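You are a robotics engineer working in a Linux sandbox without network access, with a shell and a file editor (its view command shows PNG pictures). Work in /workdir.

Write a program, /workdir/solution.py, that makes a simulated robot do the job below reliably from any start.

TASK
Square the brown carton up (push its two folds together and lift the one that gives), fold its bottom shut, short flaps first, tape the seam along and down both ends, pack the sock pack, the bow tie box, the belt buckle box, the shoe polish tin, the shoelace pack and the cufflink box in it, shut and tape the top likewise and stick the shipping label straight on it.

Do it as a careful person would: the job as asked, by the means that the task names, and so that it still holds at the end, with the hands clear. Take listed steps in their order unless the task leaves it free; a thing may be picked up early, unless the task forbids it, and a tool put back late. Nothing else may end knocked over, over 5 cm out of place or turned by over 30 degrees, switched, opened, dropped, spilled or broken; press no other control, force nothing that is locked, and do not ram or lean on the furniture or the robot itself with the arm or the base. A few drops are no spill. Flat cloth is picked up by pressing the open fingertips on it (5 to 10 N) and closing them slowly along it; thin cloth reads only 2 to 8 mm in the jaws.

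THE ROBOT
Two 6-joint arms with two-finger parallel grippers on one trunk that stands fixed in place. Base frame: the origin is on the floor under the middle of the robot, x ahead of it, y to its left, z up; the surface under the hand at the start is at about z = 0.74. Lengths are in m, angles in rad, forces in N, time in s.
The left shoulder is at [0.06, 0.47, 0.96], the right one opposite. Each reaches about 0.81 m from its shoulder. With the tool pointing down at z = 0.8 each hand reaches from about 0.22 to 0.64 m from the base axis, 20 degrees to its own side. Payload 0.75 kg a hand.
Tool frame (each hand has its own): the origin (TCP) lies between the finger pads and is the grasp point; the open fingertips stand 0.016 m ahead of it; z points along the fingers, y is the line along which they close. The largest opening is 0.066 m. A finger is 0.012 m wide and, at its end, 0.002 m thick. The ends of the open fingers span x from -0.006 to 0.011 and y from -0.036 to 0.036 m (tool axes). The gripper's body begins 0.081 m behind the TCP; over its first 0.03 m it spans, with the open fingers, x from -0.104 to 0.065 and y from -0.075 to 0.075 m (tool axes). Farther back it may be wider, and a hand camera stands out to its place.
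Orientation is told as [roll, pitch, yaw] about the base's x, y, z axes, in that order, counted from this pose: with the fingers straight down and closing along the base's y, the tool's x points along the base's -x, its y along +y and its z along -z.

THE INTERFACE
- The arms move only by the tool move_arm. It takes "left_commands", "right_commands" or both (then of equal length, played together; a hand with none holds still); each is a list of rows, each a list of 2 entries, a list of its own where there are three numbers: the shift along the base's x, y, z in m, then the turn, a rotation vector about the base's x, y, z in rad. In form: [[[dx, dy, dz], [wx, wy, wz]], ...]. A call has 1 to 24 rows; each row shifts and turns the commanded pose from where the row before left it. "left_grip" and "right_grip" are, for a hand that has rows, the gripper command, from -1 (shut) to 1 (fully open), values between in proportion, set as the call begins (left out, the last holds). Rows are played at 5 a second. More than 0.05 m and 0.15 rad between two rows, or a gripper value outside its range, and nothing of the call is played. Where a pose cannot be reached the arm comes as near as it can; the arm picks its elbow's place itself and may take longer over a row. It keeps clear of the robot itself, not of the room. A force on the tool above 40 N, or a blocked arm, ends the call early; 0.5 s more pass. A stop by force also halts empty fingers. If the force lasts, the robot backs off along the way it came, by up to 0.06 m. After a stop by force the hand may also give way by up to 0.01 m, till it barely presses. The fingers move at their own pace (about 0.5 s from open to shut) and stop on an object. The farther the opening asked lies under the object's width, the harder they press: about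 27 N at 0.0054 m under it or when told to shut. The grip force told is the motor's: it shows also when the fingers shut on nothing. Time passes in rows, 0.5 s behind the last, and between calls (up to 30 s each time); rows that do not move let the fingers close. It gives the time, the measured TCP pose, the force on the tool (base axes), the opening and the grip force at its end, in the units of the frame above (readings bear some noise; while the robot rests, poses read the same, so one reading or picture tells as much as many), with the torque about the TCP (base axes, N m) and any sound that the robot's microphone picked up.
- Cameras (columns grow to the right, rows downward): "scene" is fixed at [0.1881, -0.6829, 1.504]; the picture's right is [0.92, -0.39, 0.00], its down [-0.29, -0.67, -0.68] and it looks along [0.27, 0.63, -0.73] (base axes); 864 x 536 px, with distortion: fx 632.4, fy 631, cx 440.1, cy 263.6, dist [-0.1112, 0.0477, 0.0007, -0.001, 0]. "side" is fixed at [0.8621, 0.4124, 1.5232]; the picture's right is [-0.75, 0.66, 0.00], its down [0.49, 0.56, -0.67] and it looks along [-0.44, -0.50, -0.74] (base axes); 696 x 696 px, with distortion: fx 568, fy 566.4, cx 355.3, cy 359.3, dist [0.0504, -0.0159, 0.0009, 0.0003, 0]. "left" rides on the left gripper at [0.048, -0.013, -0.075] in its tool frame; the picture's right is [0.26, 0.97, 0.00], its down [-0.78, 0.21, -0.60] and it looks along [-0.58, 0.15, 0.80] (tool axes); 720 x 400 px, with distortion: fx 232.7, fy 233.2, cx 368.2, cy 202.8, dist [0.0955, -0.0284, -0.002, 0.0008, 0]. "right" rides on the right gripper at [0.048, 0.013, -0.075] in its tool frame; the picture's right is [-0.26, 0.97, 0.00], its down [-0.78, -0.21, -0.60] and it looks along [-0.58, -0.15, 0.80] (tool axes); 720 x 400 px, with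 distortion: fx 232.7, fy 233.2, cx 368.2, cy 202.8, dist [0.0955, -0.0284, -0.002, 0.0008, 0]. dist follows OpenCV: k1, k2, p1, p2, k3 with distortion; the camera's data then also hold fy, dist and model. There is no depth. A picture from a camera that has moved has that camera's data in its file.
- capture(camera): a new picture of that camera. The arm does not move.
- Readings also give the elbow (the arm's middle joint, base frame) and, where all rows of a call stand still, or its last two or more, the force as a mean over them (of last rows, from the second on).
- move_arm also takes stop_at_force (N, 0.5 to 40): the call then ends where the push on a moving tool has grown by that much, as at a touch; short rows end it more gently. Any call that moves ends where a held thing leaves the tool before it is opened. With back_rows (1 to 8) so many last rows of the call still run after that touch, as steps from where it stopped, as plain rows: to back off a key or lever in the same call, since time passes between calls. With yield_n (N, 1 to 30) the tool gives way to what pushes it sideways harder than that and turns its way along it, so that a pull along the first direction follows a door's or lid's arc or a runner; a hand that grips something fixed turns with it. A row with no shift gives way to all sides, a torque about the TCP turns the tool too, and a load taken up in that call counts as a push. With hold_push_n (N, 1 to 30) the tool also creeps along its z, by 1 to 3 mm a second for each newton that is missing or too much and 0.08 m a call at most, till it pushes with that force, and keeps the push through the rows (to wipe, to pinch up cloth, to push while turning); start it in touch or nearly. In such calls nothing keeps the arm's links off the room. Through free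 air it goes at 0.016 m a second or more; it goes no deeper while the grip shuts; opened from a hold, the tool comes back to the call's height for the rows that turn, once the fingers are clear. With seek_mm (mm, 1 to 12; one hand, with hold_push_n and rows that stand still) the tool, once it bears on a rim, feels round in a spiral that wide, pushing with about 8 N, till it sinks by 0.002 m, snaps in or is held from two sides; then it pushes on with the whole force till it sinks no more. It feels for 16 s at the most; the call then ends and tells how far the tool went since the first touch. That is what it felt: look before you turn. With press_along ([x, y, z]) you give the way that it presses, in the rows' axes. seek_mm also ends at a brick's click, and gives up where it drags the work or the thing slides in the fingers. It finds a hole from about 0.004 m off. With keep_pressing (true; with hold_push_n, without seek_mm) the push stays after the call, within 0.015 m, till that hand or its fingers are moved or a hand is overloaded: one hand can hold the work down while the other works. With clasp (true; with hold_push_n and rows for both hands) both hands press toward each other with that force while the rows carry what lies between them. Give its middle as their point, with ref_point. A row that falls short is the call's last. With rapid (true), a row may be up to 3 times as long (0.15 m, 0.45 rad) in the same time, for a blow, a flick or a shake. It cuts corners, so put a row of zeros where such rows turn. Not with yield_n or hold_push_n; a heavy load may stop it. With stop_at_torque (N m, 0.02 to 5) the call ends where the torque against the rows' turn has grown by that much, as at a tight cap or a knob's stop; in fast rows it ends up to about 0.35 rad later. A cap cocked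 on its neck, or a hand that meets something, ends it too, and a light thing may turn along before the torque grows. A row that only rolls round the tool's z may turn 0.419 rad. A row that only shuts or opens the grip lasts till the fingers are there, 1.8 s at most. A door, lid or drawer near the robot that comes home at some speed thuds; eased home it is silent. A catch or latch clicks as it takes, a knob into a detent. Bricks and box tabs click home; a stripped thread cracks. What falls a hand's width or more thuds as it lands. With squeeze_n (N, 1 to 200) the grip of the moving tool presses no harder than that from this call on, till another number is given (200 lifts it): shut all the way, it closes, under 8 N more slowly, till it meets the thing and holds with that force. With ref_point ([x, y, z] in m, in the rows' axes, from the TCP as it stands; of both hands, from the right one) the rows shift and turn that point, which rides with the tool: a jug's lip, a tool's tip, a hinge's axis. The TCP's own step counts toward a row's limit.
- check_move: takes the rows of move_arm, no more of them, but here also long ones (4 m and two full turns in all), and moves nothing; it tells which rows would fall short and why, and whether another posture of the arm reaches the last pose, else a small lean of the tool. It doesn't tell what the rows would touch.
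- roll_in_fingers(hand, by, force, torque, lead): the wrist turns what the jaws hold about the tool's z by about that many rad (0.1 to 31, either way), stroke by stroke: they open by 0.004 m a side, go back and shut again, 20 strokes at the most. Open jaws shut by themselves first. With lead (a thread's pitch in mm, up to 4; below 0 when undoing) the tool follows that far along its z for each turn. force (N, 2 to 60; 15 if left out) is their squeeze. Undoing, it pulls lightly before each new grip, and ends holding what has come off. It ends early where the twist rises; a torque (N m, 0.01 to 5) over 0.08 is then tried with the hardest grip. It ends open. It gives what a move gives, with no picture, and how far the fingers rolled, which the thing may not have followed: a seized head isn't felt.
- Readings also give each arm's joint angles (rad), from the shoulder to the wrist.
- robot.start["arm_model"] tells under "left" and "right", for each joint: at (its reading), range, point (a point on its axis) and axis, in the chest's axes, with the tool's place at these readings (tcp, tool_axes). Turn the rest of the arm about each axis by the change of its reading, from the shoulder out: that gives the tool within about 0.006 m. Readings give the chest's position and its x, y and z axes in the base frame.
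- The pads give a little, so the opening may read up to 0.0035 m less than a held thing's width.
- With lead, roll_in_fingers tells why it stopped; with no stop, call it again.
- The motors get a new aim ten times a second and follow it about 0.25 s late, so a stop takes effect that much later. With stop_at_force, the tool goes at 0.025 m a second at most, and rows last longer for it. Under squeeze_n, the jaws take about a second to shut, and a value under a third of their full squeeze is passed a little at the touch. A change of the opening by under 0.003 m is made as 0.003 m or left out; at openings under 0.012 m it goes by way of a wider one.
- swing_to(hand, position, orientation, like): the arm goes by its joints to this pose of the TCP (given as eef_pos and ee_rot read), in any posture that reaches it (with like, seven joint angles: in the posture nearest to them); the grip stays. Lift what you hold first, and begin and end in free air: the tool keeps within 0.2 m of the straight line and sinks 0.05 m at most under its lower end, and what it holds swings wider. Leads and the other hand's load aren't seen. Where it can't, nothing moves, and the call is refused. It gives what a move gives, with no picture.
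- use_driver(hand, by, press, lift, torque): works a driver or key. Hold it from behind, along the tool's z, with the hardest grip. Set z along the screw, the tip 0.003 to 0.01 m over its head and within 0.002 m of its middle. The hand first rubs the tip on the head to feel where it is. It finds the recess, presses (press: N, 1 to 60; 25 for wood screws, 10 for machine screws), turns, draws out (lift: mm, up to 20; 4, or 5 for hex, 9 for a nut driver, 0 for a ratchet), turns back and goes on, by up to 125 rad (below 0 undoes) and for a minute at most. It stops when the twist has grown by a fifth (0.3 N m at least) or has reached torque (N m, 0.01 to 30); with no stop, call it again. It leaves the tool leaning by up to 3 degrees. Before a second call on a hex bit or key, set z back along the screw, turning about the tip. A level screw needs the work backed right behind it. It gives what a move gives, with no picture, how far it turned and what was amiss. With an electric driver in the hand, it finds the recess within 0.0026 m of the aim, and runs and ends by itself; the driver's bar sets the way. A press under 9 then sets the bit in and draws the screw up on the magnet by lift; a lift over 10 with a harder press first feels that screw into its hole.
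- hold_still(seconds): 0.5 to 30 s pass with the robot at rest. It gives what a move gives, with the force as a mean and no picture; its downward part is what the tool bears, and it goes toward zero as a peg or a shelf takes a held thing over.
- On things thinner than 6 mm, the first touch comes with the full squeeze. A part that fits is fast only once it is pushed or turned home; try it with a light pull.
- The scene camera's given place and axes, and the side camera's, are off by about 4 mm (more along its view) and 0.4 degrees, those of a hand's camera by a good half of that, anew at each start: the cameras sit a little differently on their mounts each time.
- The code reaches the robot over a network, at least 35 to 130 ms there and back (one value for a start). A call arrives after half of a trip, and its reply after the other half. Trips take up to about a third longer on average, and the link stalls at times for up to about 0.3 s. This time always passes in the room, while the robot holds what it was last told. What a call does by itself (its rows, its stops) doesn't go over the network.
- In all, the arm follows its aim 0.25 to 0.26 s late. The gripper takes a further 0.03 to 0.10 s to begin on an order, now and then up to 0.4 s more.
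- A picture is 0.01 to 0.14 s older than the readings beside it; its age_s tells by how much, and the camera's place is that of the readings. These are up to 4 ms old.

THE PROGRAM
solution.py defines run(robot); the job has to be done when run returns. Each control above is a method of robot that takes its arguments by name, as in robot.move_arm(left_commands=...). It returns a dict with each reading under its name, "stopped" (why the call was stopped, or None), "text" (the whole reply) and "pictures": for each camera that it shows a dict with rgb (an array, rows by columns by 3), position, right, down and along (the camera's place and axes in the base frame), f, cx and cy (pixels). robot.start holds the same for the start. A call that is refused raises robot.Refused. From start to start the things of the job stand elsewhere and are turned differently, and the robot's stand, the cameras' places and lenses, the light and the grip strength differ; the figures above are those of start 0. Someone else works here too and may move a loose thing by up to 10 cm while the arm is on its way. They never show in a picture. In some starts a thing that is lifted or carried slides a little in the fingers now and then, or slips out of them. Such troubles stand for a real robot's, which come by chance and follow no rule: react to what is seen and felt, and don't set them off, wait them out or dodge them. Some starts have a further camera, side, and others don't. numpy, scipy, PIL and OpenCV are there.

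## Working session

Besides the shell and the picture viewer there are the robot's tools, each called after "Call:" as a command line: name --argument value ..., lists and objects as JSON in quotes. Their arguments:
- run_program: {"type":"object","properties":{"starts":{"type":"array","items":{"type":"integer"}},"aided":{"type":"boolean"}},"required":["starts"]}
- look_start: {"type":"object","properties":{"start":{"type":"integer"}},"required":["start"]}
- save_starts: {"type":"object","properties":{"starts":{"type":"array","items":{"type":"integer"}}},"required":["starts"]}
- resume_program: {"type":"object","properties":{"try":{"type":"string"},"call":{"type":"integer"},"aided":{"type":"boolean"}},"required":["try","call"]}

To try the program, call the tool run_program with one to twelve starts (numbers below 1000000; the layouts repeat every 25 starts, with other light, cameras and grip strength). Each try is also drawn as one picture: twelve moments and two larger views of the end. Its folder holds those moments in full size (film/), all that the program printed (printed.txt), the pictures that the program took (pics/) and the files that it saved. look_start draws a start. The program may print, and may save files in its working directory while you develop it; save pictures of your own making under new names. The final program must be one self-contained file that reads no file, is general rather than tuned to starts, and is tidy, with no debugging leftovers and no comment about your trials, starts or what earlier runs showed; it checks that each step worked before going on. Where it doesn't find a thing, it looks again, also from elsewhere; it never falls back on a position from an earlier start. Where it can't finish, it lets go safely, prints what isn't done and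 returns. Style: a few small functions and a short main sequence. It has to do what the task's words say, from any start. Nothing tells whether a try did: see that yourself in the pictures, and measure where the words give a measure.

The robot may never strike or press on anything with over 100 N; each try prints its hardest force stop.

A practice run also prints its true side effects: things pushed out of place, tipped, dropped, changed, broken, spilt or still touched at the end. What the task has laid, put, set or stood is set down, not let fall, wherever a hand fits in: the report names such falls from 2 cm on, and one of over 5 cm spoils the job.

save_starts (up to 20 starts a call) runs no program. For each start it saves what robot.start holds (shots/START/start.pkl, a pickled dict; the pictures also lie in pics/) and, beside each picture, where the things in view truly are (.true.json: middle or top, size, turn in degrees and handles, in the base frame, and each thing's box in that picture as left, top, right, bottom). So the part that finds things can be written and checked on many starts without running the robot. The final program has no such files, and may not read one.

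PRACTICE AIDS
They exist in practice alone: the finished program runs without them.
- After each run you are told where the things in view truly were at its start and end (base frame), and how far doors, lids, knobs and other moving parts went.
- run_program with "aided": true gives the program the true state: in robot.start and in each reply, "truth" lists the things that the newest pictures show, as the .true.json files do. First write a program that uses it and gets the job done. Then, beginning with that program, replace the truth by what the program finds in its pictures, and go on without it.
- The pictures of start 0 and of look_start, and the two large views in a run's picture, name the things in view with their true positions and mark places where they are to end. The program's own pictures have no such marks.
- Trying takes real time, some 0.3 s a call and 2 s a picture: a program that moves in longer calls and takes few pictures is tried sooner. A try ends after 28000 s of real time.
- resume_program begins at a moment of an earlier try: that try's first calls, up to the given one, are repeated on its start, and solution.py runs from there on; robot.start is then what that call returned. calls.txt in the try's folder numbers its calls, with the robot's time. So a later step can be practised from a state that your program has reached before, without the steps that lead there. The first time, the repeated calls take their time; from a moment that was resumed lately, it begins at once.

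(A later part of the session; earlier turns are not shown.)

```bash
cd /workdir; cat src/e_*.py src/f_*.py
```

```text
SECTION='The things of the job'
LONG=0.24; SHORT=0.17; TALL=0.106; FLAP=0.085; BOARD=0.0035; FLAT=rad(2.2)
class Carton:
    """The carton, lying on a long wall or upright. Its place is that of the middle of its walls; its flaps are those at the
    end to be worked on, in degrees inward, and at the other end they stand straight until that end is sealed."""
    def __init__(s,place,upright=False,sealed=False):
        s.place=np.array(place,float); s.upright=upright; s.sealed=sealed; s.corner=np.pi/2; s.flaps=np.zeros(4)
    def rim(s): return TALL+(BOARD if s.sealed else FLAP+0.001)
    def at(s,point,M=np.eye(3)):
        """A pose given from the middle of the upper rim, with x across the seam and y along it."""
        K=rz(s.place[2]); return spot(s.place,s.rim())+K@point,K@M
    def state(s): return np.r_[s.place,s.corner,rad(s.flaps)]
    def boards(s,state=None):
        """The four walls and the eight flaps as solids."""
        state=s.state() if state is None else state; K=rz(state[2])@ry(s.upright*np.pi/2); across=np.array([0,-np.cos(state[3]),np.sin(state[3])])*SHORT/2
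        middle=spot(state,s.rim()-TALL/2 if s.upright else BOARD+across[2]); folds=[-across-Y*LONG/2,-across+Y*LONG/2,across+Y*LONG/2,across-Y*LONG/2]; boards=[]
        for k in range(4):
            a,b=folds[k],folds[(k+1)%4]; along=unit(b-a); inward=np.cross(X,along); wall=(a+b-inward*BOARD)/2; half=TALL/2-k%2*0.004
            boards.append((wall,X,along,[half,norm(b-a)/2,BOARD/2]))
            for end,angle in ((-1,state[4+k]),(1,s.sealed*np.pi/2)):
                out=end*X*np.cos(angle)+inward*np.sin(angle); boards.append((wall+end*half*X+out*FLAP/2,out,along,[FLAP/2,norm(b-a)/2-0.002-k%2*0.001,BOARD/2]))
        return [(middle+K@centre,K@np.column_stack([x,y,np.cross(x,y)]),np.array(half)) for centre,x,y,half in boards]
    def find(s,views,corner_range,flap_range):
        """Take the carton's state from the views; the ranges tell by how many degrees its folds may have changed."""
        def parts(x): return [(CARD,list(map(corners,s.boards(np.r_[x,s.state()[len(x):]]))))]
        n=4 if corner_range>10 else 3
        guesses=[s.state()[:n]]+[np.r_[*s.place[:2],heading,s.corner][:n] for heading in s.place[2]+rad([-40,-20,20,40])]
        guesses+=[np.r_[xy,guess[2:]] for guess in guesses for view in views for xy in view.blobs(CARD,s.boards()[3][0][2]-TABLE,0.012,0.3)]
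        for view in views: view.ignore([])
        state=np.r_[match(views,parts,guesses,[0.015,0.015,0.1,0.2][:n],1)[0],s.state()[n:]]
        for k in range(4,8):
            changes=np.arange(-1,1.1,0.25)*rad(flap_range); scores=[agreement(views,parts(state+np.eye(8)[k]*change))[0]-300*abs(change) for change in changes]
            state[k]+=changes[np.argmax(scores)]
        sigma=np.r_[0.02,0.02,0.1,rad([min(corner_range,8)]+[min(flap_range,8)]*4)]; state,share=fit_outline(state,sigma,lambda x:(s.boards(x),views),(20,12,7,4,3))
        if share>0.5: s.place,s.corner,s.flaps=state[:3],state[3],np.degrees(state[4:])
        return share>0.5
class Thing:
    """Something that lies on the table and is known by the paints of its parts."""
    place=None
    def frame(s,place=None):
        place=s.place if place is None else place; return spot(place),rz(place[2])
    def solids(s,place=None):
        p,K=s.frame(place); return [(p+K@middle,K,half) for middle,_,half in s.blocks]
    def painted(s,place):
        p,K=s.frame(place); return [(paint,[p+points@K.T for points in hulls]) for paint,hulls in s.parts]
    def fit(s,views):
        """The place that fits the views best, and how well."""
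        spots={tuple((xy/0.02).round()):xy for view in views for xy in view.blobs(*s.patch)}; spots=sorted(spots.values(),key=lambda xy:-s.patch_score(views,xy))[:4]
        guesses=[(*xy,heading) for xy in spots for heading in s.headings]+([] if s.place is None else [s.place])
        return match(views,s.painted,guesses,[0.005,0.005,0.1])
    def patch_score(s,views,xy): return agreement(views,[(s.patch[0],[drum(spot(xy,s.patch[1]),0.025,0)])])[0]
    def find(s,views,others):
        for view in views: view.ignore(others)
        place,share=s.fit(views)
        if share>0.3: s.place=place
        return share>0.3
class Gun(Thing):
    """The tape gun. Its place is that of its roll, with x along the handle to the front; `roller` is from there."""
    name='tape gun'; patch=BLUE,0.053,0.001,0.008; headings=np.arange(0,6.2,0.26); roller=np.array([0.103,-0.059,0.029])
    parts=[(BLUE,[drum(Z*0.053,0.037,0.001),corners(block([-0.192,-0.036,0.013],[-0.062,-0.014,0.045]))]),(ORANGE,[drum(Z*0.029,0.0535,0.024)])]
    blocks=[block([-0.054,-0.054,0],[0.054,0.054,0.06]),block([-0.195,-0.04,0],[-0.04,-0.01,0.047]),block([0.03,-0.072,0],[0.115,-0.03,0.058])]
class Label(Thing):
    """The label on its feeder. Its place is that of its middle, with x pointing away from its free end."""
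    name='label'; size=np.array([0.114,0.076]); height=0.075; patch=WHITE,height,0.002,0.012; headings=np.arange(0,6.2,0.35)
    blocks=[block([-0.034,-0.059,0],[0.086,0.059,height]),block([*-size/2,height-0.001],[*size/2,height+0.001])]
    parts=[(DARK,[corners(blocks[0])])]+[(LIGHT,[corners(blocks[1])])]*2
class Good(Thing):
    """One of the things to pack, with the stack (row) that it goes on and how far the hand tilts to get it there."""
    def __init__(s,name,paint,size,row,tilt):
        s.name=name; s.paint=paint; s.row=row; s.tilt=rad(tilt); s.round='tin' in name; s.lay(size)
    def lay(s,size):
        """Take the thing to lie with this length, width and height."""
        s.size=np.array(size); s.blocks=[(Z*size[2]/2,np.eye(3),s.size/2)]; s.patch=s.paint,size[2],size[0]*size[1]/4,0.012
        hull=drum(Z*size[2]/2,size[0]/2,size[2]/2) if s.round else corners(s.blocks[0]); s.parts=[(s.paint,[hull[1::2] if s.paint==WHITE else hull])]
        s.headings=[0] if s.round else np.arange(0,3.1,0.26)
def shopping_list():
    """The goods in the order in which they build two low stacks."""
    return [Good('bow tie box',(0,10,0.3,0.9,0.15,9),[0.085,0.048,0.026],-1,15),Good('sock pack',(186,12,0.22,0.9,0.15,9),[0.085,0.05,0.038],1,14),
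            Good('shoelace pack',(47,6,0.42,1.1,0.3,9),[0.075,0.034,0.02],-1,11),Good('belt buckle box',WHITE,[0.056,0.05,0.024],1,8),
            Good('cufflink box',(225,8,0.28,0.9,0.15,9),[0.05,0.044,0.03],-1,6),Good('shoe polish tin',(135,22,0.18,0.9,0.1,9),[0.053,0.053,0.022],1,5)]
SECTION='Finding one\'s bearings'
ARM_SIGMA=np.array([.015,.015,.015,.05,.05,.04]+[.008]*6+[.002]*3+[.004]*3); SCENE_SIGMA=np.array([.005]*3+[.006]*3)
ALL_ROUND=[(0.10,0,0.33,0),(0.12,0.1,0.28,1.3),(0.22,0.12,0.24,0.3),(0.26,0,0.22,0),(0.22,-0.12,0.24,-0.3),(0.12,-0.1,0.28,-1.3),(0,0,0.27,-2.2)]
SPYING=[(0.04,0.06,0.32,0),(0.06,-0.06,0.32,1.2)]
class Job:
    """The robot and what it knows about the table."""
    def __init__(s,robot):
        s.rig=Rig(robot); s.box=None; s.gun=None; s.label=None; s.goods=[]; s.clutter=[]
    def around(s,*but):
        """Everything on the table as solids, but for some things."""
        things=[thing for thing in (s.gun,s.label,*s.goods) if thing and thing.place is not None and thing not in but]
        return s.clutter+[solid for thing in things for solid in thing.solids()]+(s.box.boards() if s.box and s.box not in but else [])
    def large(s,but):
        """The solids that may hide a thing or be taken for it."""
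        return s.box.boards()+(s.label.solids() if s.label.place is not None and but is not s.label else [])
    def look_at_box(s,corner_range=4,flap_range=10,hands=SIDE):
        """Find the carton again, if need be from more sides."""
        target=spot(s.box.place,s.box.rim()*0.7 if s.box.upright else 0.08*np.sin(s.box.corner)); views=[]
        for stands in ([(0.27,0.12,0.25,0),(0.27,-0.12,0.25,0)],[(0.18,0,0.33,0),(0.35,0,0.2,0)]):
            for hand in hands: views+=look(s.rig,s.rig.arms[hand],target,stands,s.around()); s.park(s.rig.arms[hand])
            views.append(s.rig.shoot('scene'))
            if s.box.find(views,corner_range,flap_range): return
            corner_range*=3; flap_range*=2
        raise Trouble('the carton does not look as it should')
    def look_for(s,thing,arm):
        """Find a thing again from where the hand is, and failing that from further places; tells how far it has moved."""
        before=thing.place; views=[s.rig.shoot(arm.name),s.rig.shoot('scene')]
        for dx,dy in ((0,0),(0,0.15),(0,-0.15),(-0.1,0),(0.1,0),(0,0.3),(0,-0.3)):
            if thing.find(views,s.large(thing)): return norm(thing.place[:2]-before[:2])+(len(views)>2)
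            views+=look(s.rig,arm,spot(before)+[dx,dy,0],SPYING,s.around())
        raise Trouble(f'the {thing.name} is lost')
    def park(s,*arms):
        for arm in arms or s.rig.arms.values(): travel(s.rig,arm,PARK,s.around())
def find_flat(views):
    """The flat carton's rough place."""
    def parts(x): return [(CARD,[corners((spot(x,0.005),rz(x[2]),[TALL/2+FLAP,(LONG+SHORT)/2,0.001]))])]
    guesses=[(*xy,heading) for view in views for xy in view.blobs(CARD,0,0.02,0.2) for heading in rad([-60,-30,0,30,60,90])]
    place,share=match(views,parts,guesses,[0.02,0.02,0.1])
    if share<0.5: return None
    box=Carton([*place[:2],wrap(place[2],np.pi)]); box.corner=FLAT; return box
def calibrate(rig,box,views):
    """Find the errors of both arms and of the cameras, and the flat carton's place, from its outline in all the views."""
    share_of={'left':slice(3,21),'right':slice(21,39),'scene':slice(39,45)}
    def model(x): return box.boards(np.r_[x[:3],FLAT,np.zeros(4)]),[view.correct(x[share_of[view.name]]) for view in views]
    x,share=fit_outline(np.r_[box.place,np.zeros(42)],np.r_[0.02,0.02,0.05,ARM_SIGMA,ARM_SIGMA,SCENE_SIGMA],model,(35,20,8,4,3))
    if share>0.6: box.place=x[:3]; rig.left.errors,rig.right.errors,rig.scene_errors=(x[part] for part in share_of.values())
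    return share>0.6
def get_bearings(job):
    rig=job.rig; views=[View(rig,name,rig.reply['pictures'][name]) for name in ('scene',*SIDE)]; job.park()
    for attempt in range(3):
        views+=[rig.shoot('scene')]; box=find_flat(views); middle=spot(box.place if box else (0.45,0.15-0.3*attempt)); views=[]
        for arm in (rig.right,rig.left): views+=look(rig,arm,middle,ALL_ROUND,[]); job.park(arm)
        views+=[rig.shoot('scene')]
        if box and calibrate(rig,box,views): job.box=box; return views
    raise Trouble('the flat carton was not found')
def look_over(job):
    rig=job.rig; views=[]
    for arm,targets in ((rig.right,[(0.5,-0.55)]),(rig.left,[(0.38,0),(0.58,0.05),(0.58,0.25),(0.38,0.2),(0.38,0.4),(0.58,0.45)])):
        for target in targets: views+=look(rig,arm,spot(target),SPYING,job.around())
        job.park(arm)
    return views
def survey(job):
    views=get_bearings(job); views+=look_over(job); take_stock(job,views)
def take_stock(job,views):
    job.gun,job.label,job.goods=Gun(),Label(),shopping_list()
    for thing in (job.gun,job.label,*job.goods):
        if not thing.find(views,job.large(thing)): raise Trouble(f'the {thing.name} was not found')
    map_clutter(job,views)
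def map_clutter(job,views):
    """Whatever else stands on the table: the space through which no two views show the bare top, as columns."""
    grid=np.moveaxis(np.mgrid[0.2:0.699:0.005,-0.7:0.699:0.005,TABLE+0.002:TABLE+0.1:0.02],0,-1); points=grid.reshape(-1,3); votes=0
    for view in views:
        _,saturation,value=view.hsv(); votes+=view.sees(points)&(view.sample(((saturation<0.13)&(value>0.6)).astype(np.float32),points)>0.9)
    heights=0.02*np.cumprod(votes.reshape(grid.shape[:3])<2,axis=2).sum(2); floor=grid[:,:,0].reshape(-1,3)
    job.clutter=[]; job.edge=grid[np.argmax((heights[:,40:-40]==0).mean(1)>0.3),0,0,0]; known=stack([(spot(middle),M,half) for middle,M,half in job.around()])
    heights[(gaps(np.column_stack([floor,np.full(len(floor),0.014)]),known).min(1).reshape(heights.shape)<0)|(grid[:,:,0,0]<job.edge+0.01)]=0
    tiles=(heights*ndimage.binary_opening(heights>0,np.ones((2,2)))).reshape(50,2,140,2).max((1,3))
    while tiles.any():
        i,j=np.argwhere(tiles)[0]; height=tiles[i,j]; wide=np.argmin(np.append(tiles[i,j:]==height,False)); deep=np.argmin(np.append((tiles[i:,j:j+wide]==height).all(1),False))
        low=np.array([0.1975+0.01*i,-0.7025+0.01*j,TABLE]); job.clutter.append(block(low,low+[0.01*deep,0.01*wide,height])); tiles[i:i+deep,j:j+wide]=0
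```

```bash
cd /workdir; cat src/g_*.py src/h_*.py src/i_*.py
```

```text
SECTION='Handling the goods'
LEAN=rad(24)
def opening(width): return float(min(1,2*width/0.066-1))
def back_off(pose,far): return pose[0]-pose[1][:,2]*far,pose[1]
def grasp(good,foot,K,lean):
    """Hand pose that holds a good by its upper half; foot is the middle of its underside, K its axes."""
    M=K@ry(-lean)@DOWN; return foot+K@Z*(good.size[2]-0.007)-M@[0.001,0,0.009],M
def grasp_room(arm,good,place,spin,lean,stacked): return room_for(arm,grasp(good,spot(place),rz(place[2]+spin),lean),stacked,opening(good.size[1]+0.016))
def grasps(arm,good,place,leans,stacked):
    """Room, spin and lean of the grasps of a good at that place, the roomiest first."""
    spins=np.arange(0,6.28,np.pi/6 if good.round else np.pi/2 if good.size[0]<0.055 else np.pi)
    return sorted([(grasp_room(arm,good,place,spin,lean,stacked)-0.005*abs(lean-LEAN),spin,lean) for lean in leans for spin in spins],reverse=True)
def slide(rig,arm,start,goal,solids):
    """Press a fingertip on the top of something and draw it along; the fingers' backs grip well. Tells whether it could."""
    stacked=stack(solids); choices=[]
    for lean in rad([20,30,40,50]):
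        for M in [rz(heading)@ry(-lean)@DOWN@rz(roll) for heading in np.arange(0,6.28,np.pi/8) for roll in rad([80,-80])]:
            ends=[poke(point,Z,M) for point in (start,goal)]; choices.append((min(room_for(arm,pose,stacked,-1) for pose in ends)-0.01*abs(lean-0.6),ends))
    for room,(first,last) in sorted(choices,key=lambda choice:-choice[0]):
        if room<-0.004: break
        try: q=posture(arm,[raised(arm,first,0.05),first,last,raised(arm,last,0.05)])
        except Unreachable: continue
        travel(rig,arm,q,solids,-1); rig.steer(**{arm.name:[up(first,0.02),up(first,0.006)]}); points=np.linspace(first[0],last[0],2+int(norm(goal-start)/0.025))
        rig.servo(**{arm.name:[((point,first[1]),-5*Z,Z) for point in [points[0],*points]]}); arm.relax(); rig.go(**{arm.name:[up(last,0.01),raised(arm,last,0.05)]})
        return True
    return False
def free_up(job,arm,good,leans):
    """Slide a good the shortest free way to where it can be grasped."""
    solids=job.around(good); stacked=stack(solids); top=spot(good.place,good.size[2]); ways=[rz(heading)@X for heading in np.arange(0,6.28,np.pi/8)]
    for far in np.arange(0.015,0.25,0.015):
        ways=[way for way in ways if job.edge+0.04<(top+way*far)[0]<0.64 and footing(good.solids(good.place+way*far)[0],solids)>0.004]
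        for room,*way in sorted([(grasps(arm,good,good.place+way*far,leans,stacked)[0][0],*way) for way in ways],reverse=True):
            if room>0.006 and slide(job.rig,arm,top,top+np.array(way)*far,solids): good.place=good.place+np.array(way)*far; return
    raise Trouble(f'there is no room to grasp the {good.name}')
def grasp_way(arm,good,spin,lean):
    """From where the hand's camera sees a good, down on to it, and up with it."""
    pose=grasp(good,spot(good.place),rz(good.place[2]+spin),lean); return [back_off(pose,0.09),raised(arm,pose,0.03),pose,raised(arm,pose,0.07)]
def plan_grasp(job,arm,good,leans):
    for room,spin,lean in grasps(arm,good,good.place,leans,stack(job.around(good))):
        if room<-0.003: break
        try: return posture(arm,grasp_way(arm,good,spin,lean)),spin,lean
        except Unreachable: continue
def holding(rig,arm,good): return abs(rig.width(arm)+0.002-good.size[1])<0.009
def take(job,arm,good,leans):
    """Pick a good up from the table; returns the lean of the grasp."""
    rig=job.rig
    for _ in range(7):
        plan=plan_grasp(job,arm,good,leans)
        if not plan: free_up(job,arm,good,leans); job.look_for(good,arm); continue
        q,spin,lean=plan; heading=good.place[2]; travel(rig,arm,q,job.around(),opening(good.size[1]+0.016)); moved=job.look_for(good,arm)
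        turned=0 if good.round else wrap(good.place[2]-heading,np.pi/2 if good.size[0]<0.06 else np.pi); spin+=heading+turned-good.place[2]
        if moved>0.012 or abs(turned)>0.2: continue
        way=grasp_way(arm,good,spin,lean); rig.steer(**{arm.name:way[1:3]}); rig.settle(arm); rig.grip(arm,-1); arm.relax()
        if holding(rig,arm,good) and rig.go(**{arm.name:way[3]}) and holding(rig,arm,good):
            arm.held=np.array([[*ry(lean)@[x*(good.size[0]/2-0.015),0,good.size[2]/2-0.007]+Z*0.009,0.026] for x in (-1,0,1)]); return lean
        rig.grip(arm,opening(good.size[1]+0.016)); rig.go(**{arm.name:way[0]}); job.look_for(good,arm)
    raise Trouble(f'the {good.name} could not be picked up')
def set_down(job,arm,good,way):
    """Bring the held good down a way, let it go and come back; tells whether it was held to the end."""
    rig=job.rig; travel(rig,arm,way,job.around(good))
    held=holding(rig,arm,good); arm.let_go()
    if held:
        rig.steer(**{arm.name:way[1:]}); held=holding(rig,arm,good); rig.grip(arm,opening(good.size[1]+0.014)); arm.relax(); rig.go(0.02,**{arm.name:way[-2::-1]})
    return held
def free_place(job,arm,good,zone):
    """The nearest place outside the zone at which a good has room and can be grasped again, with its length along the grasp."""
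    solids=job.around(good,job.box)+zone; stacked=stack(job.around(good,job.box)+Carton(BENCH,True,True).boards()); grid=np.mgrid[job.edge+0.04:0.63:0.015,-0.1:0.6:0.015].reshape(2,-1).T
    grid=grid[gaps(np.array([[*spot(xy,0.003),good.size[1]/2+0.012] for xy in grid]),stack(solids)).min(1)>0]; places=[]
    for xy in grid[np.argsort(norm(grid-good.place[:2]))][:400]:
        away=np.arctan2(*(xy-shoulder(arm.name)[:2])[::-1])
        for place in [np.r_[xy,away+turn] for turn in rad([0,-25,25,-50,50,-80,80])]:
            room=min(footing(good.solids(place)[0],solids)-0.008,0.012)
            if room>0.002: places.append((min(room,grasp_room(arm,good,place,0,LEAN,stacked))-0.02*norm(xy-good.place[:2])-0.002*abs(place[2]-away),place))
        if len(places)>150: break
    if not places or max(room for room,_ in places)<-0.008: raise Trouble(f'there is no room to put the {good.name} aside')
    return max(places,key=lambda entry:entry[0])[1]
def clear(job,zone):
    """Put aside the goods that lie in a zone."""
    arm=job.rig.left; leans=rad([24,12,36,48])
    for _ in range(14):
        inside=[good for good in job.goods if footing(good.solids()[0],zone)<0]
        if not inside: return job.park(arm)
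        good=max(inside,key=lambda good:min(grasps(arm,good,good.place,leans,stack(job.around(good)))[0][0],0.003)+0.001*good.size[0])
        place=free_place(job,arm,good,zone); lean=take(job,arm,good,leans); pose=grasp(good,spot(place),rz(place[2]),lean)
        if set_down(job,arm,good,[back_off(pose,0.09),raised(arm,pose,0.03),up(pose,0.001)]): good.place=place
        job.look_for(good,arm)
    raise Trouble('the goods could not be put out of the way')
def stow_way(arm,box,good,level):
    """The way down on to a good's stack in the middle of the carton, where the short flaps do not sweep."""
    K=rz(box.place[2]); tilted=K@ry(-good.row*good.tilt)@rz(-np.pi/2); edge=spot(box.place,level)+K@X*good.row*(0.036-good.size[1]/2)
    pose=grasp(good,edge+tilted@Y*good.row*good.size[1]/2,tilted,LEAN); top=box.rim()+FLAP+0.02-level
    return [raised(arm,pose,top),raised(arm,pose,top/2),up(pose,0.025),up(pose,0.002)]
def pack(job):
    arm=job.rig.left; levels={-1:0.009,1:0.009}
    while job.goods:
        good=job.goods[0]
        for _ in range(3):
            take(job,arm,good,[LEAN])
            if set_down(job,arm,good,stow_way(arm,job.box,good,levels[good.row])): break
            job.look_for(good,arm)
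        else: raise Trouble(f'the {good.name} keeps slipping')
        levels[good.row]+=good.size[2]; job.goods.remove(good); job.rig.shoot('left')
    job.look_at_box()
SECTION='Squaring the carton and turning it'
NOTE='Where both hands can work on the upright carton, where it is stood up, and where it is laid down.'
BENCH=np.array([0.385,-0.07,rad(55)]); STOOD=np.array([0.385,-0.11,rad(15)]); LYING=np.array([0.43,-0.08,rad(10)])
def area(place,low,high): middle,_,half=block([*low,0],[*high,0.1]); return spot(place)+rz(place[2])@middle,rz(place[2]),half
def squaring_area(place):
    """What the flat carton at a place, the left hand at its fold and the overbent wall sweep."""
    return area(place,[-0.145,-0.205],[0.145,0.28])
def squaring_place(job):
    """The place nearest to the flat carton's at which both hands reach their folds and nothing fixed is in the way."""
    here=job.box.place; fixed=job.around(job.box,*job.goods); low,high=np.array([0.37,-0.225,rad(-6)]),np.array([0.47,0,rad(14)])
    places=[np.clip(here,low-slack,high+slack)+[dx,dy,turn] for slack in (0,np.array([0.015,0.015,0.07])) for dx in np.arange(0,-0.1,-0.015) for dy in (0,0.02,-0.02) for turn in (0,-0.1,0.1)]
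    for place in sorted(places,key=lambda place:norm((place-here)*[1,1,0.15])):
        if place[0]>0.35 and footing(squaring_area(place),fixed)>0.01: return place
    raise Trouble('there is no room to square the carton')
def make_room(job):
    """Put the goods out of the way and draw the flat carton to where it can be squared."""
    box=job.box; goal=squaring_place(job); zone=[area(place,[-0.145,-0.205],[0.145,0.22]) for place in np.linspace(box.place,goal,4)]
    clear(job,zone+[squaring_area(goal),area(BENCH,[-0.12,-0.155],[0.12,0.155]),area(LYING,[-0.16,-0.15],[0.09,0.15])])
    for _ in range(7):
        pulls=[[spot(place,0.011)+rz(place[2])@Y*0.135*end for place in (box.place,goal)] for end in (1,-1)]
        start,end=max(pulls,key=lambda pull:norm(pull[1]-pull[0])+5*(pull[1]-pull[0])@(pull[0]-spot(box.place,0.011))*(norm(pull[1]-pull[0])>0.012))
        if norm(end-start)<0.012: return
        if not slide(job.rig,job.rig.right,start,end,job.around(box)): break
        box.place[:2]+=(end-start)[:2]/2; job.look_at_box(0.1,0.1,['right'])
    raise Trouble('the flat carton could not be drawn into reach')
def fold_hand(place,hand,y,z,tilt):
    """Pose with a fingertip at a point beside the flat carton's middle; of the open right hand it is the outer one."""
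    K=rz(place[2]); M=K@rx(rad(tilt)*SIDE[hand])@DOWN; return spot(place)+K@[0,y,z]-M@[0.002,-0.033*(hand=='right'),0.016],M
def push_open(job,poke_height):
    """Push the two folds together, follow the right one up and over, and bend the walls so far that they spring back square."""
    rig=job.rig; left,right=rig.left,rig.right; place=job.box.place; K=rz(place[2]); wedge=fold_hand(place,'left',0.208,-0.001,27)
    def fold(angle): return np.array([0,-0.035-SHORT*np.cos(rad(angle)),SHORT*np.sin(rad(angle))])
    def arc(angle): return fold_hand(place,'right',fold(angle)[1],fold(angle)[2]+0.001-0.004*min(angle/60,1),np.interp(angle,[100,135],[8,18]))
    near={'left':fold_hand(place,'left',0.217,0.006,27),'right':fold_hand(place,'right',-0.217,poke_height+0.002,8)}
    travel(rig,left,[raised(left,near['left'],0.08),near['left']],job.around(),-1); travel(rig,right,[up(near['right'],0.08),*map(arc,range(0,136,15))],job.around(),1)
    rig.go(**near); rig.settle(left,right,within=0.001); rig.go(0.005,left=wedge,right=fold_hand(place,'right',-0.205,poke_height,8)); left.way[:]=0
    for force,angle in ((10,2),(22,2),(22,5),(22,10),(16,20),(10,35),(6,50),(4,65),(3,74)):
        right.push=force*K@unit(0.205*Y-fold(angle)); left.push=-0.9*right.push*[1,1,0]-Z
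        if not rig.go(0.01,left=[wedge]*3,right=up(arc(angle),(poke_height-0.007)*(angle<15))): break
    else:
        right.push=K@[0,2,-5]; left.relax(); rig.go(0.01,left=up(wedge,0.002),right=arc(78)); rig.go(left=[fold_hand(place,'left',0.255,0.1,30),fold_hand(place,'left',0.33,0.17,30)]); job.park(left)
        rig.go(0.01,right=list(map(arc,(84,90,100,110,120,130,135)))); rig.wait(20); rig.go(0.01,right=list(map(arc,(130,120,110,100,90))))
    left.relax(); right.relax(); p,M=right.pose(); rig.go(0.01,right=[(p,M),(p+K@[0,-0.04,0.05],M)])
    job.box.place=place+[*(K@Y*0.085)[:2],0]; job.box.corner=np.pi/2
def square(job):
    box=job.box
    for poke_height in (0.007,0.01,0.005,0.007):
        push_open(job,poke_height); job.look_at_box(90,1)
        if box.corner>rad(70): return
    raise Trouble('the carton would not open')
def stand_up(job):
    """Pinch the upper flap of the lying carton and swing it upright."""
    rig=job.rig; right=rig.right; box=job.box; half=SHORT/2+BOARD; hinge=np.array([-TALL/2,-np.cos(box.corner)*SHORT/2,half-BOARD/2])
    def pinch(part):
        tilt=part*np.pi/2; place=box.place+(STOOD-box.place)*part; K=rz(place[2])@ry(tilt); F=K@ry(rad(20)*np.sin(tilt)**2*min(1,9*(1-part)))
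        middle=spot(place,half*np.cos(tilt)+(box.rim()-TALL/2)*np.sin(tilt)+0.012*min(10*part,10*(1-part),1)); return middle+K@hinge+F@[-0.05,-0.01,0],F@tool(rz(rad(25))@X,-Z)
    way=[pinch(k/18) for k in range(19)]; travel(rig,right,[back_off(way[0],0.08)]+way,job.around(),0); rig.go(right=way[0]); rig.settle(right)
    if rig.grip(right,-1)>0.0008: rig.go(right=way[1:]); rig.settle(right,within=0.003); box.upright=True; box.place=STOOD.copy()
    rig.grip(right,0); rig.go(right=raised(right,back_off(right.pose(),0.055),0)); job.look_at_box(8,20)
def upright(job):
    for _ in range(3):
        if not job.box.upright: stand_up(job)
    if not job.box.upright: raise Trouble('the carton could not be stood up')
def clasp_step(hand,state,gap=0,force=0):
    """Pose, push and normal of a shut hand whose tip presses on an end wall.
    The state is the point midway between the two tips, the carton's heading and how far the hands have rolled with it."""
    K=rz(state[3]); normal=-SIDE[hand]*K@Y; lean,dip,roll=rad([54,65,115] if hand=='left' else [45,35,65]); z=-normal*np.cos(lean)+np.sin(lean)*K@ry(dip+state[4])@X
    return poke(state[:3]+normal*(LONG/2+BOARD+gap),normal,tool(z,np.cross(normal,z))@rz(roll)),-normal*force,normal
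def lay_down(job):
    """Lift the carton between two fingertips near one long wall, so that it swings on to the other, and set it down."""
    rig=job.rig; box=job.box; start=np.r_[box.at(np.array([-0.068,0,-0.06]))[0],box.place[2],0]; lifted=start+[0,0,0.05,0,0.25]
    arc=[np.r_[spot(LYING,0.2*np.cos(angle))+rz(LYING[2])@X*(0.2*np.sin(angle)-0.135),LYING[2],0.8] for angle in rad([19,25,31,37,41])]
    way=[*np.linspace(start,lifted,4),*np.linspace(lifted,arc[0]+[-0.02,0,0.03,0,0],7)[1:],*arc]
    for hand,arm in rig.arms.items(): travel(rig,arm,[clasp_step(hand,start,0.035)[0]]+[clasp_step(hand,state)[0] for state in way],job.around(),-1)
    rig.steer(**{hand:[clasp_step(hand,start,gap)[0] for gap in (0.02,0.008,0.004)] for hand in SIDE}); steps=[(start,0,2.5)]+[(state,0,5) for state in way]
    rig.servo(left=[clasp_step('left',*step)[:2] for step in steps],right=[clasp_step('right',*step) for step in steps])
    rig.left.relax(); rig.right.relax(); rig.go(0.01,**{hand:clasp_step(hand,way[-1],0.035)[0] for hand in SIDE})
    job.box=Carton(LYING,sealed=True); job.look_at_box(1,20)
SECTION='Folding the flaps'
NOTE='The force (N) that a fingertip needs to bend a flap.'
CREASE={'long':5.5,'short':4.0}
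def on_flap(box,out,angle,M,face=1):
    """Fingertip pose on the flap of the wall that faces `out`, on its outer or inner face, and the way to push it."""
    tilt=rad(angle); normal=face*(np.sin(tilt)*Z+np.cos(tilt)*out); hinge=out*[SHORT+BOARD,LONG+BOARD,0]/2-Z*0.004*abs(out[1])
    point=hinge+np.interp(angle,[0,90,130],[0.064,0.052,0.045])*(np.cos(tilt)*Z-np.sin(tilt)*out)+normal*BOARD/2
    return box.at(*poke(point,normal,M)),-rz(box.place[2])@normal
def flap_step(box,kind,hand,angle,effort=0):
    """Pose and push of one hand while both bend a pair of flaps."""
    def by_angle(*values): return np.interp(angle,[0,90,160],values)
    if kind=='long': M=attitude(170,-0.7,-0.42) if hand=='left' else attitude(-10,0.55,0.3)
    else: M=attitude(90,0,-by_angle(0.45,0.25,-0.06)) if hand=='left' else attitude(-90,by_angle(0.45,0.1,0),by_angle(0.3,0.25,-0.04))
    pose,way=on_flap(box,-SIDE[hand]*(X if kind=='long' else Y),angle,M); return pose,way*effort*CREASE[kind]
def fold(job,kind,rest,deepest):
    """Bend a pair of flaps from their rest to an angle, a hand on each, and let them spring back."""
    rig=job.rig; box=job.box; first=rest-(25 if kind=='long' else 35); angles=np.r_[rest+np.array([-18,-11,-4,4]),np.linspace(rest+12,deepest,round((deepest-rest)/10))]
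    for hand,arm in rig.arms.items():
        way=[flap_step(box,kind,hand,angle)[0] for angle in np.linspace(first,deepest,12)]; travel(rig,arm,[raised(arm,way[0],0.05)]+way,job.around(),1 if (hand,kind)==('left','short') else -1)
    rig.go(**{hand:flap_step(box,kind,hand,first)[0] for hand in SIDE})
    rig.servo(**{hand:[flap_step(box,kind,hand,angle,np.interp(angle-rest,[-4,12,22],[0,0.7,1])) for angle in angles] for hand in SIDE}); rig.wait(4)
    rig.left.relax(); rig.right.relax(); back={hand:[flap_step(box,kind,hand,angle)[0] for angle in np.arange(deepest-12,deepest*0.4,-15)] for hand in SIDE}
    rig.go(0.012,**{hand:way+[raised(rig.arms[hand],way[-1],0.06)] for hand,way in back.items()}); box.flaps[int(kind=='short')::2]=0.58*deepest
def flap_pinch(box,angle,lift=0):
    """The right hand's pose that pinches the nearer long flap from above."""
    bent=ry(rad(angle)); return box.at(bent@Z*(0.055+lift)-X*(SHORT+BOARD)/2,bent@attitude(-90,0,0.35))
def carry_and_spread(job):
    """Carry the open carton by a flap to where both hands can work on it, and bend its long flaps outward."""
    rig=job.rig; left,right=rig.left,rig.right; box=job.box; there=Carton(BENCH,True,box.sealed); near,far=box.flaps[::2]; shift=BENCH-box.place; shift[2]=wrap(shift[2],np.pi)
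    way=[flap_pinch(box,near,0.06),flap_pinch(box,near)]+[up(flap_pinch(Carton(box.place+shift*part,True,box.sealed),near),0.012) for part in np.linspace(0,1,7)]+[flap_pinch(there,near)]
    travel(rig,right,way+[flap_pinch(there,-40)],job.around(),0); rig.go(right=way[1]); rig.settle(right)
    if rig.grip(right,-1)>0.0008:
        rig.go(0.012,right=way[2:]); rig.settle(right); box.place=BENCH.copy()
        def inside(angle): return on_flap(box,X,angle,attitude(-90,-0.3,-0.5),-1)
        travel(rig,left,[raised(left,inside(far+35)[0],0.05)]+[inside(angle)[0] for angle in (far+35,0,-40)],job.around(),-1); rig.go(0.012,left=[inside(far+35)[0],inside(far+15)[0]])
        steps=list(zip(np.linspace(near,-40,6),np.linspace(far,-40,6),[0,2,3.2,3.7,4.1,4.5]))
        rig.servo(left=[(inside(angle)[0],inside(angle)[1]*force) for _,angle,force in steps],right=[(flap_pinch(box,angle),-inside(0)[1]*force) for angle,_,force in steps])
        left.relax(); right.relax(); rig.go(left=[inside(angle)[0] for angle in (-30,-20,0,15)],right=[flap_pinch(box,angle) for angle in (-32,-25,-21,-21)]); box.flaps[::2]=-18
    rig.grip(right,0); rig.go(left=raised(left,left.pose(),0.05),right=back_off(right.pose(),0.06))
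def set_up(job):
    box=job.box
    for _ in range(3):
        carry_and_spread(job); job.look_at_box(6,20)
        if norm((box.place-BENCH)*[1,1,0.15])<0.025 and box.flaps[::2].max()<-7: return
    raise Trouble('the carton could not be set up for folding')
def shut_flaps(job):
    """Fold the short flaps, so far that they stay flat, and then the long ones."""
    box=job.box
    for _ in range(3):
        fold(job,'short',0,160); job.look_at_box(6,10); fold(job,'long',box.flaps[::2].min(),90); job.look_at_box(4,60)
        if box.flaps[::2].min()>38: return
        set_up(job)
    raise Trouble('the flaps would not fold shut')
```

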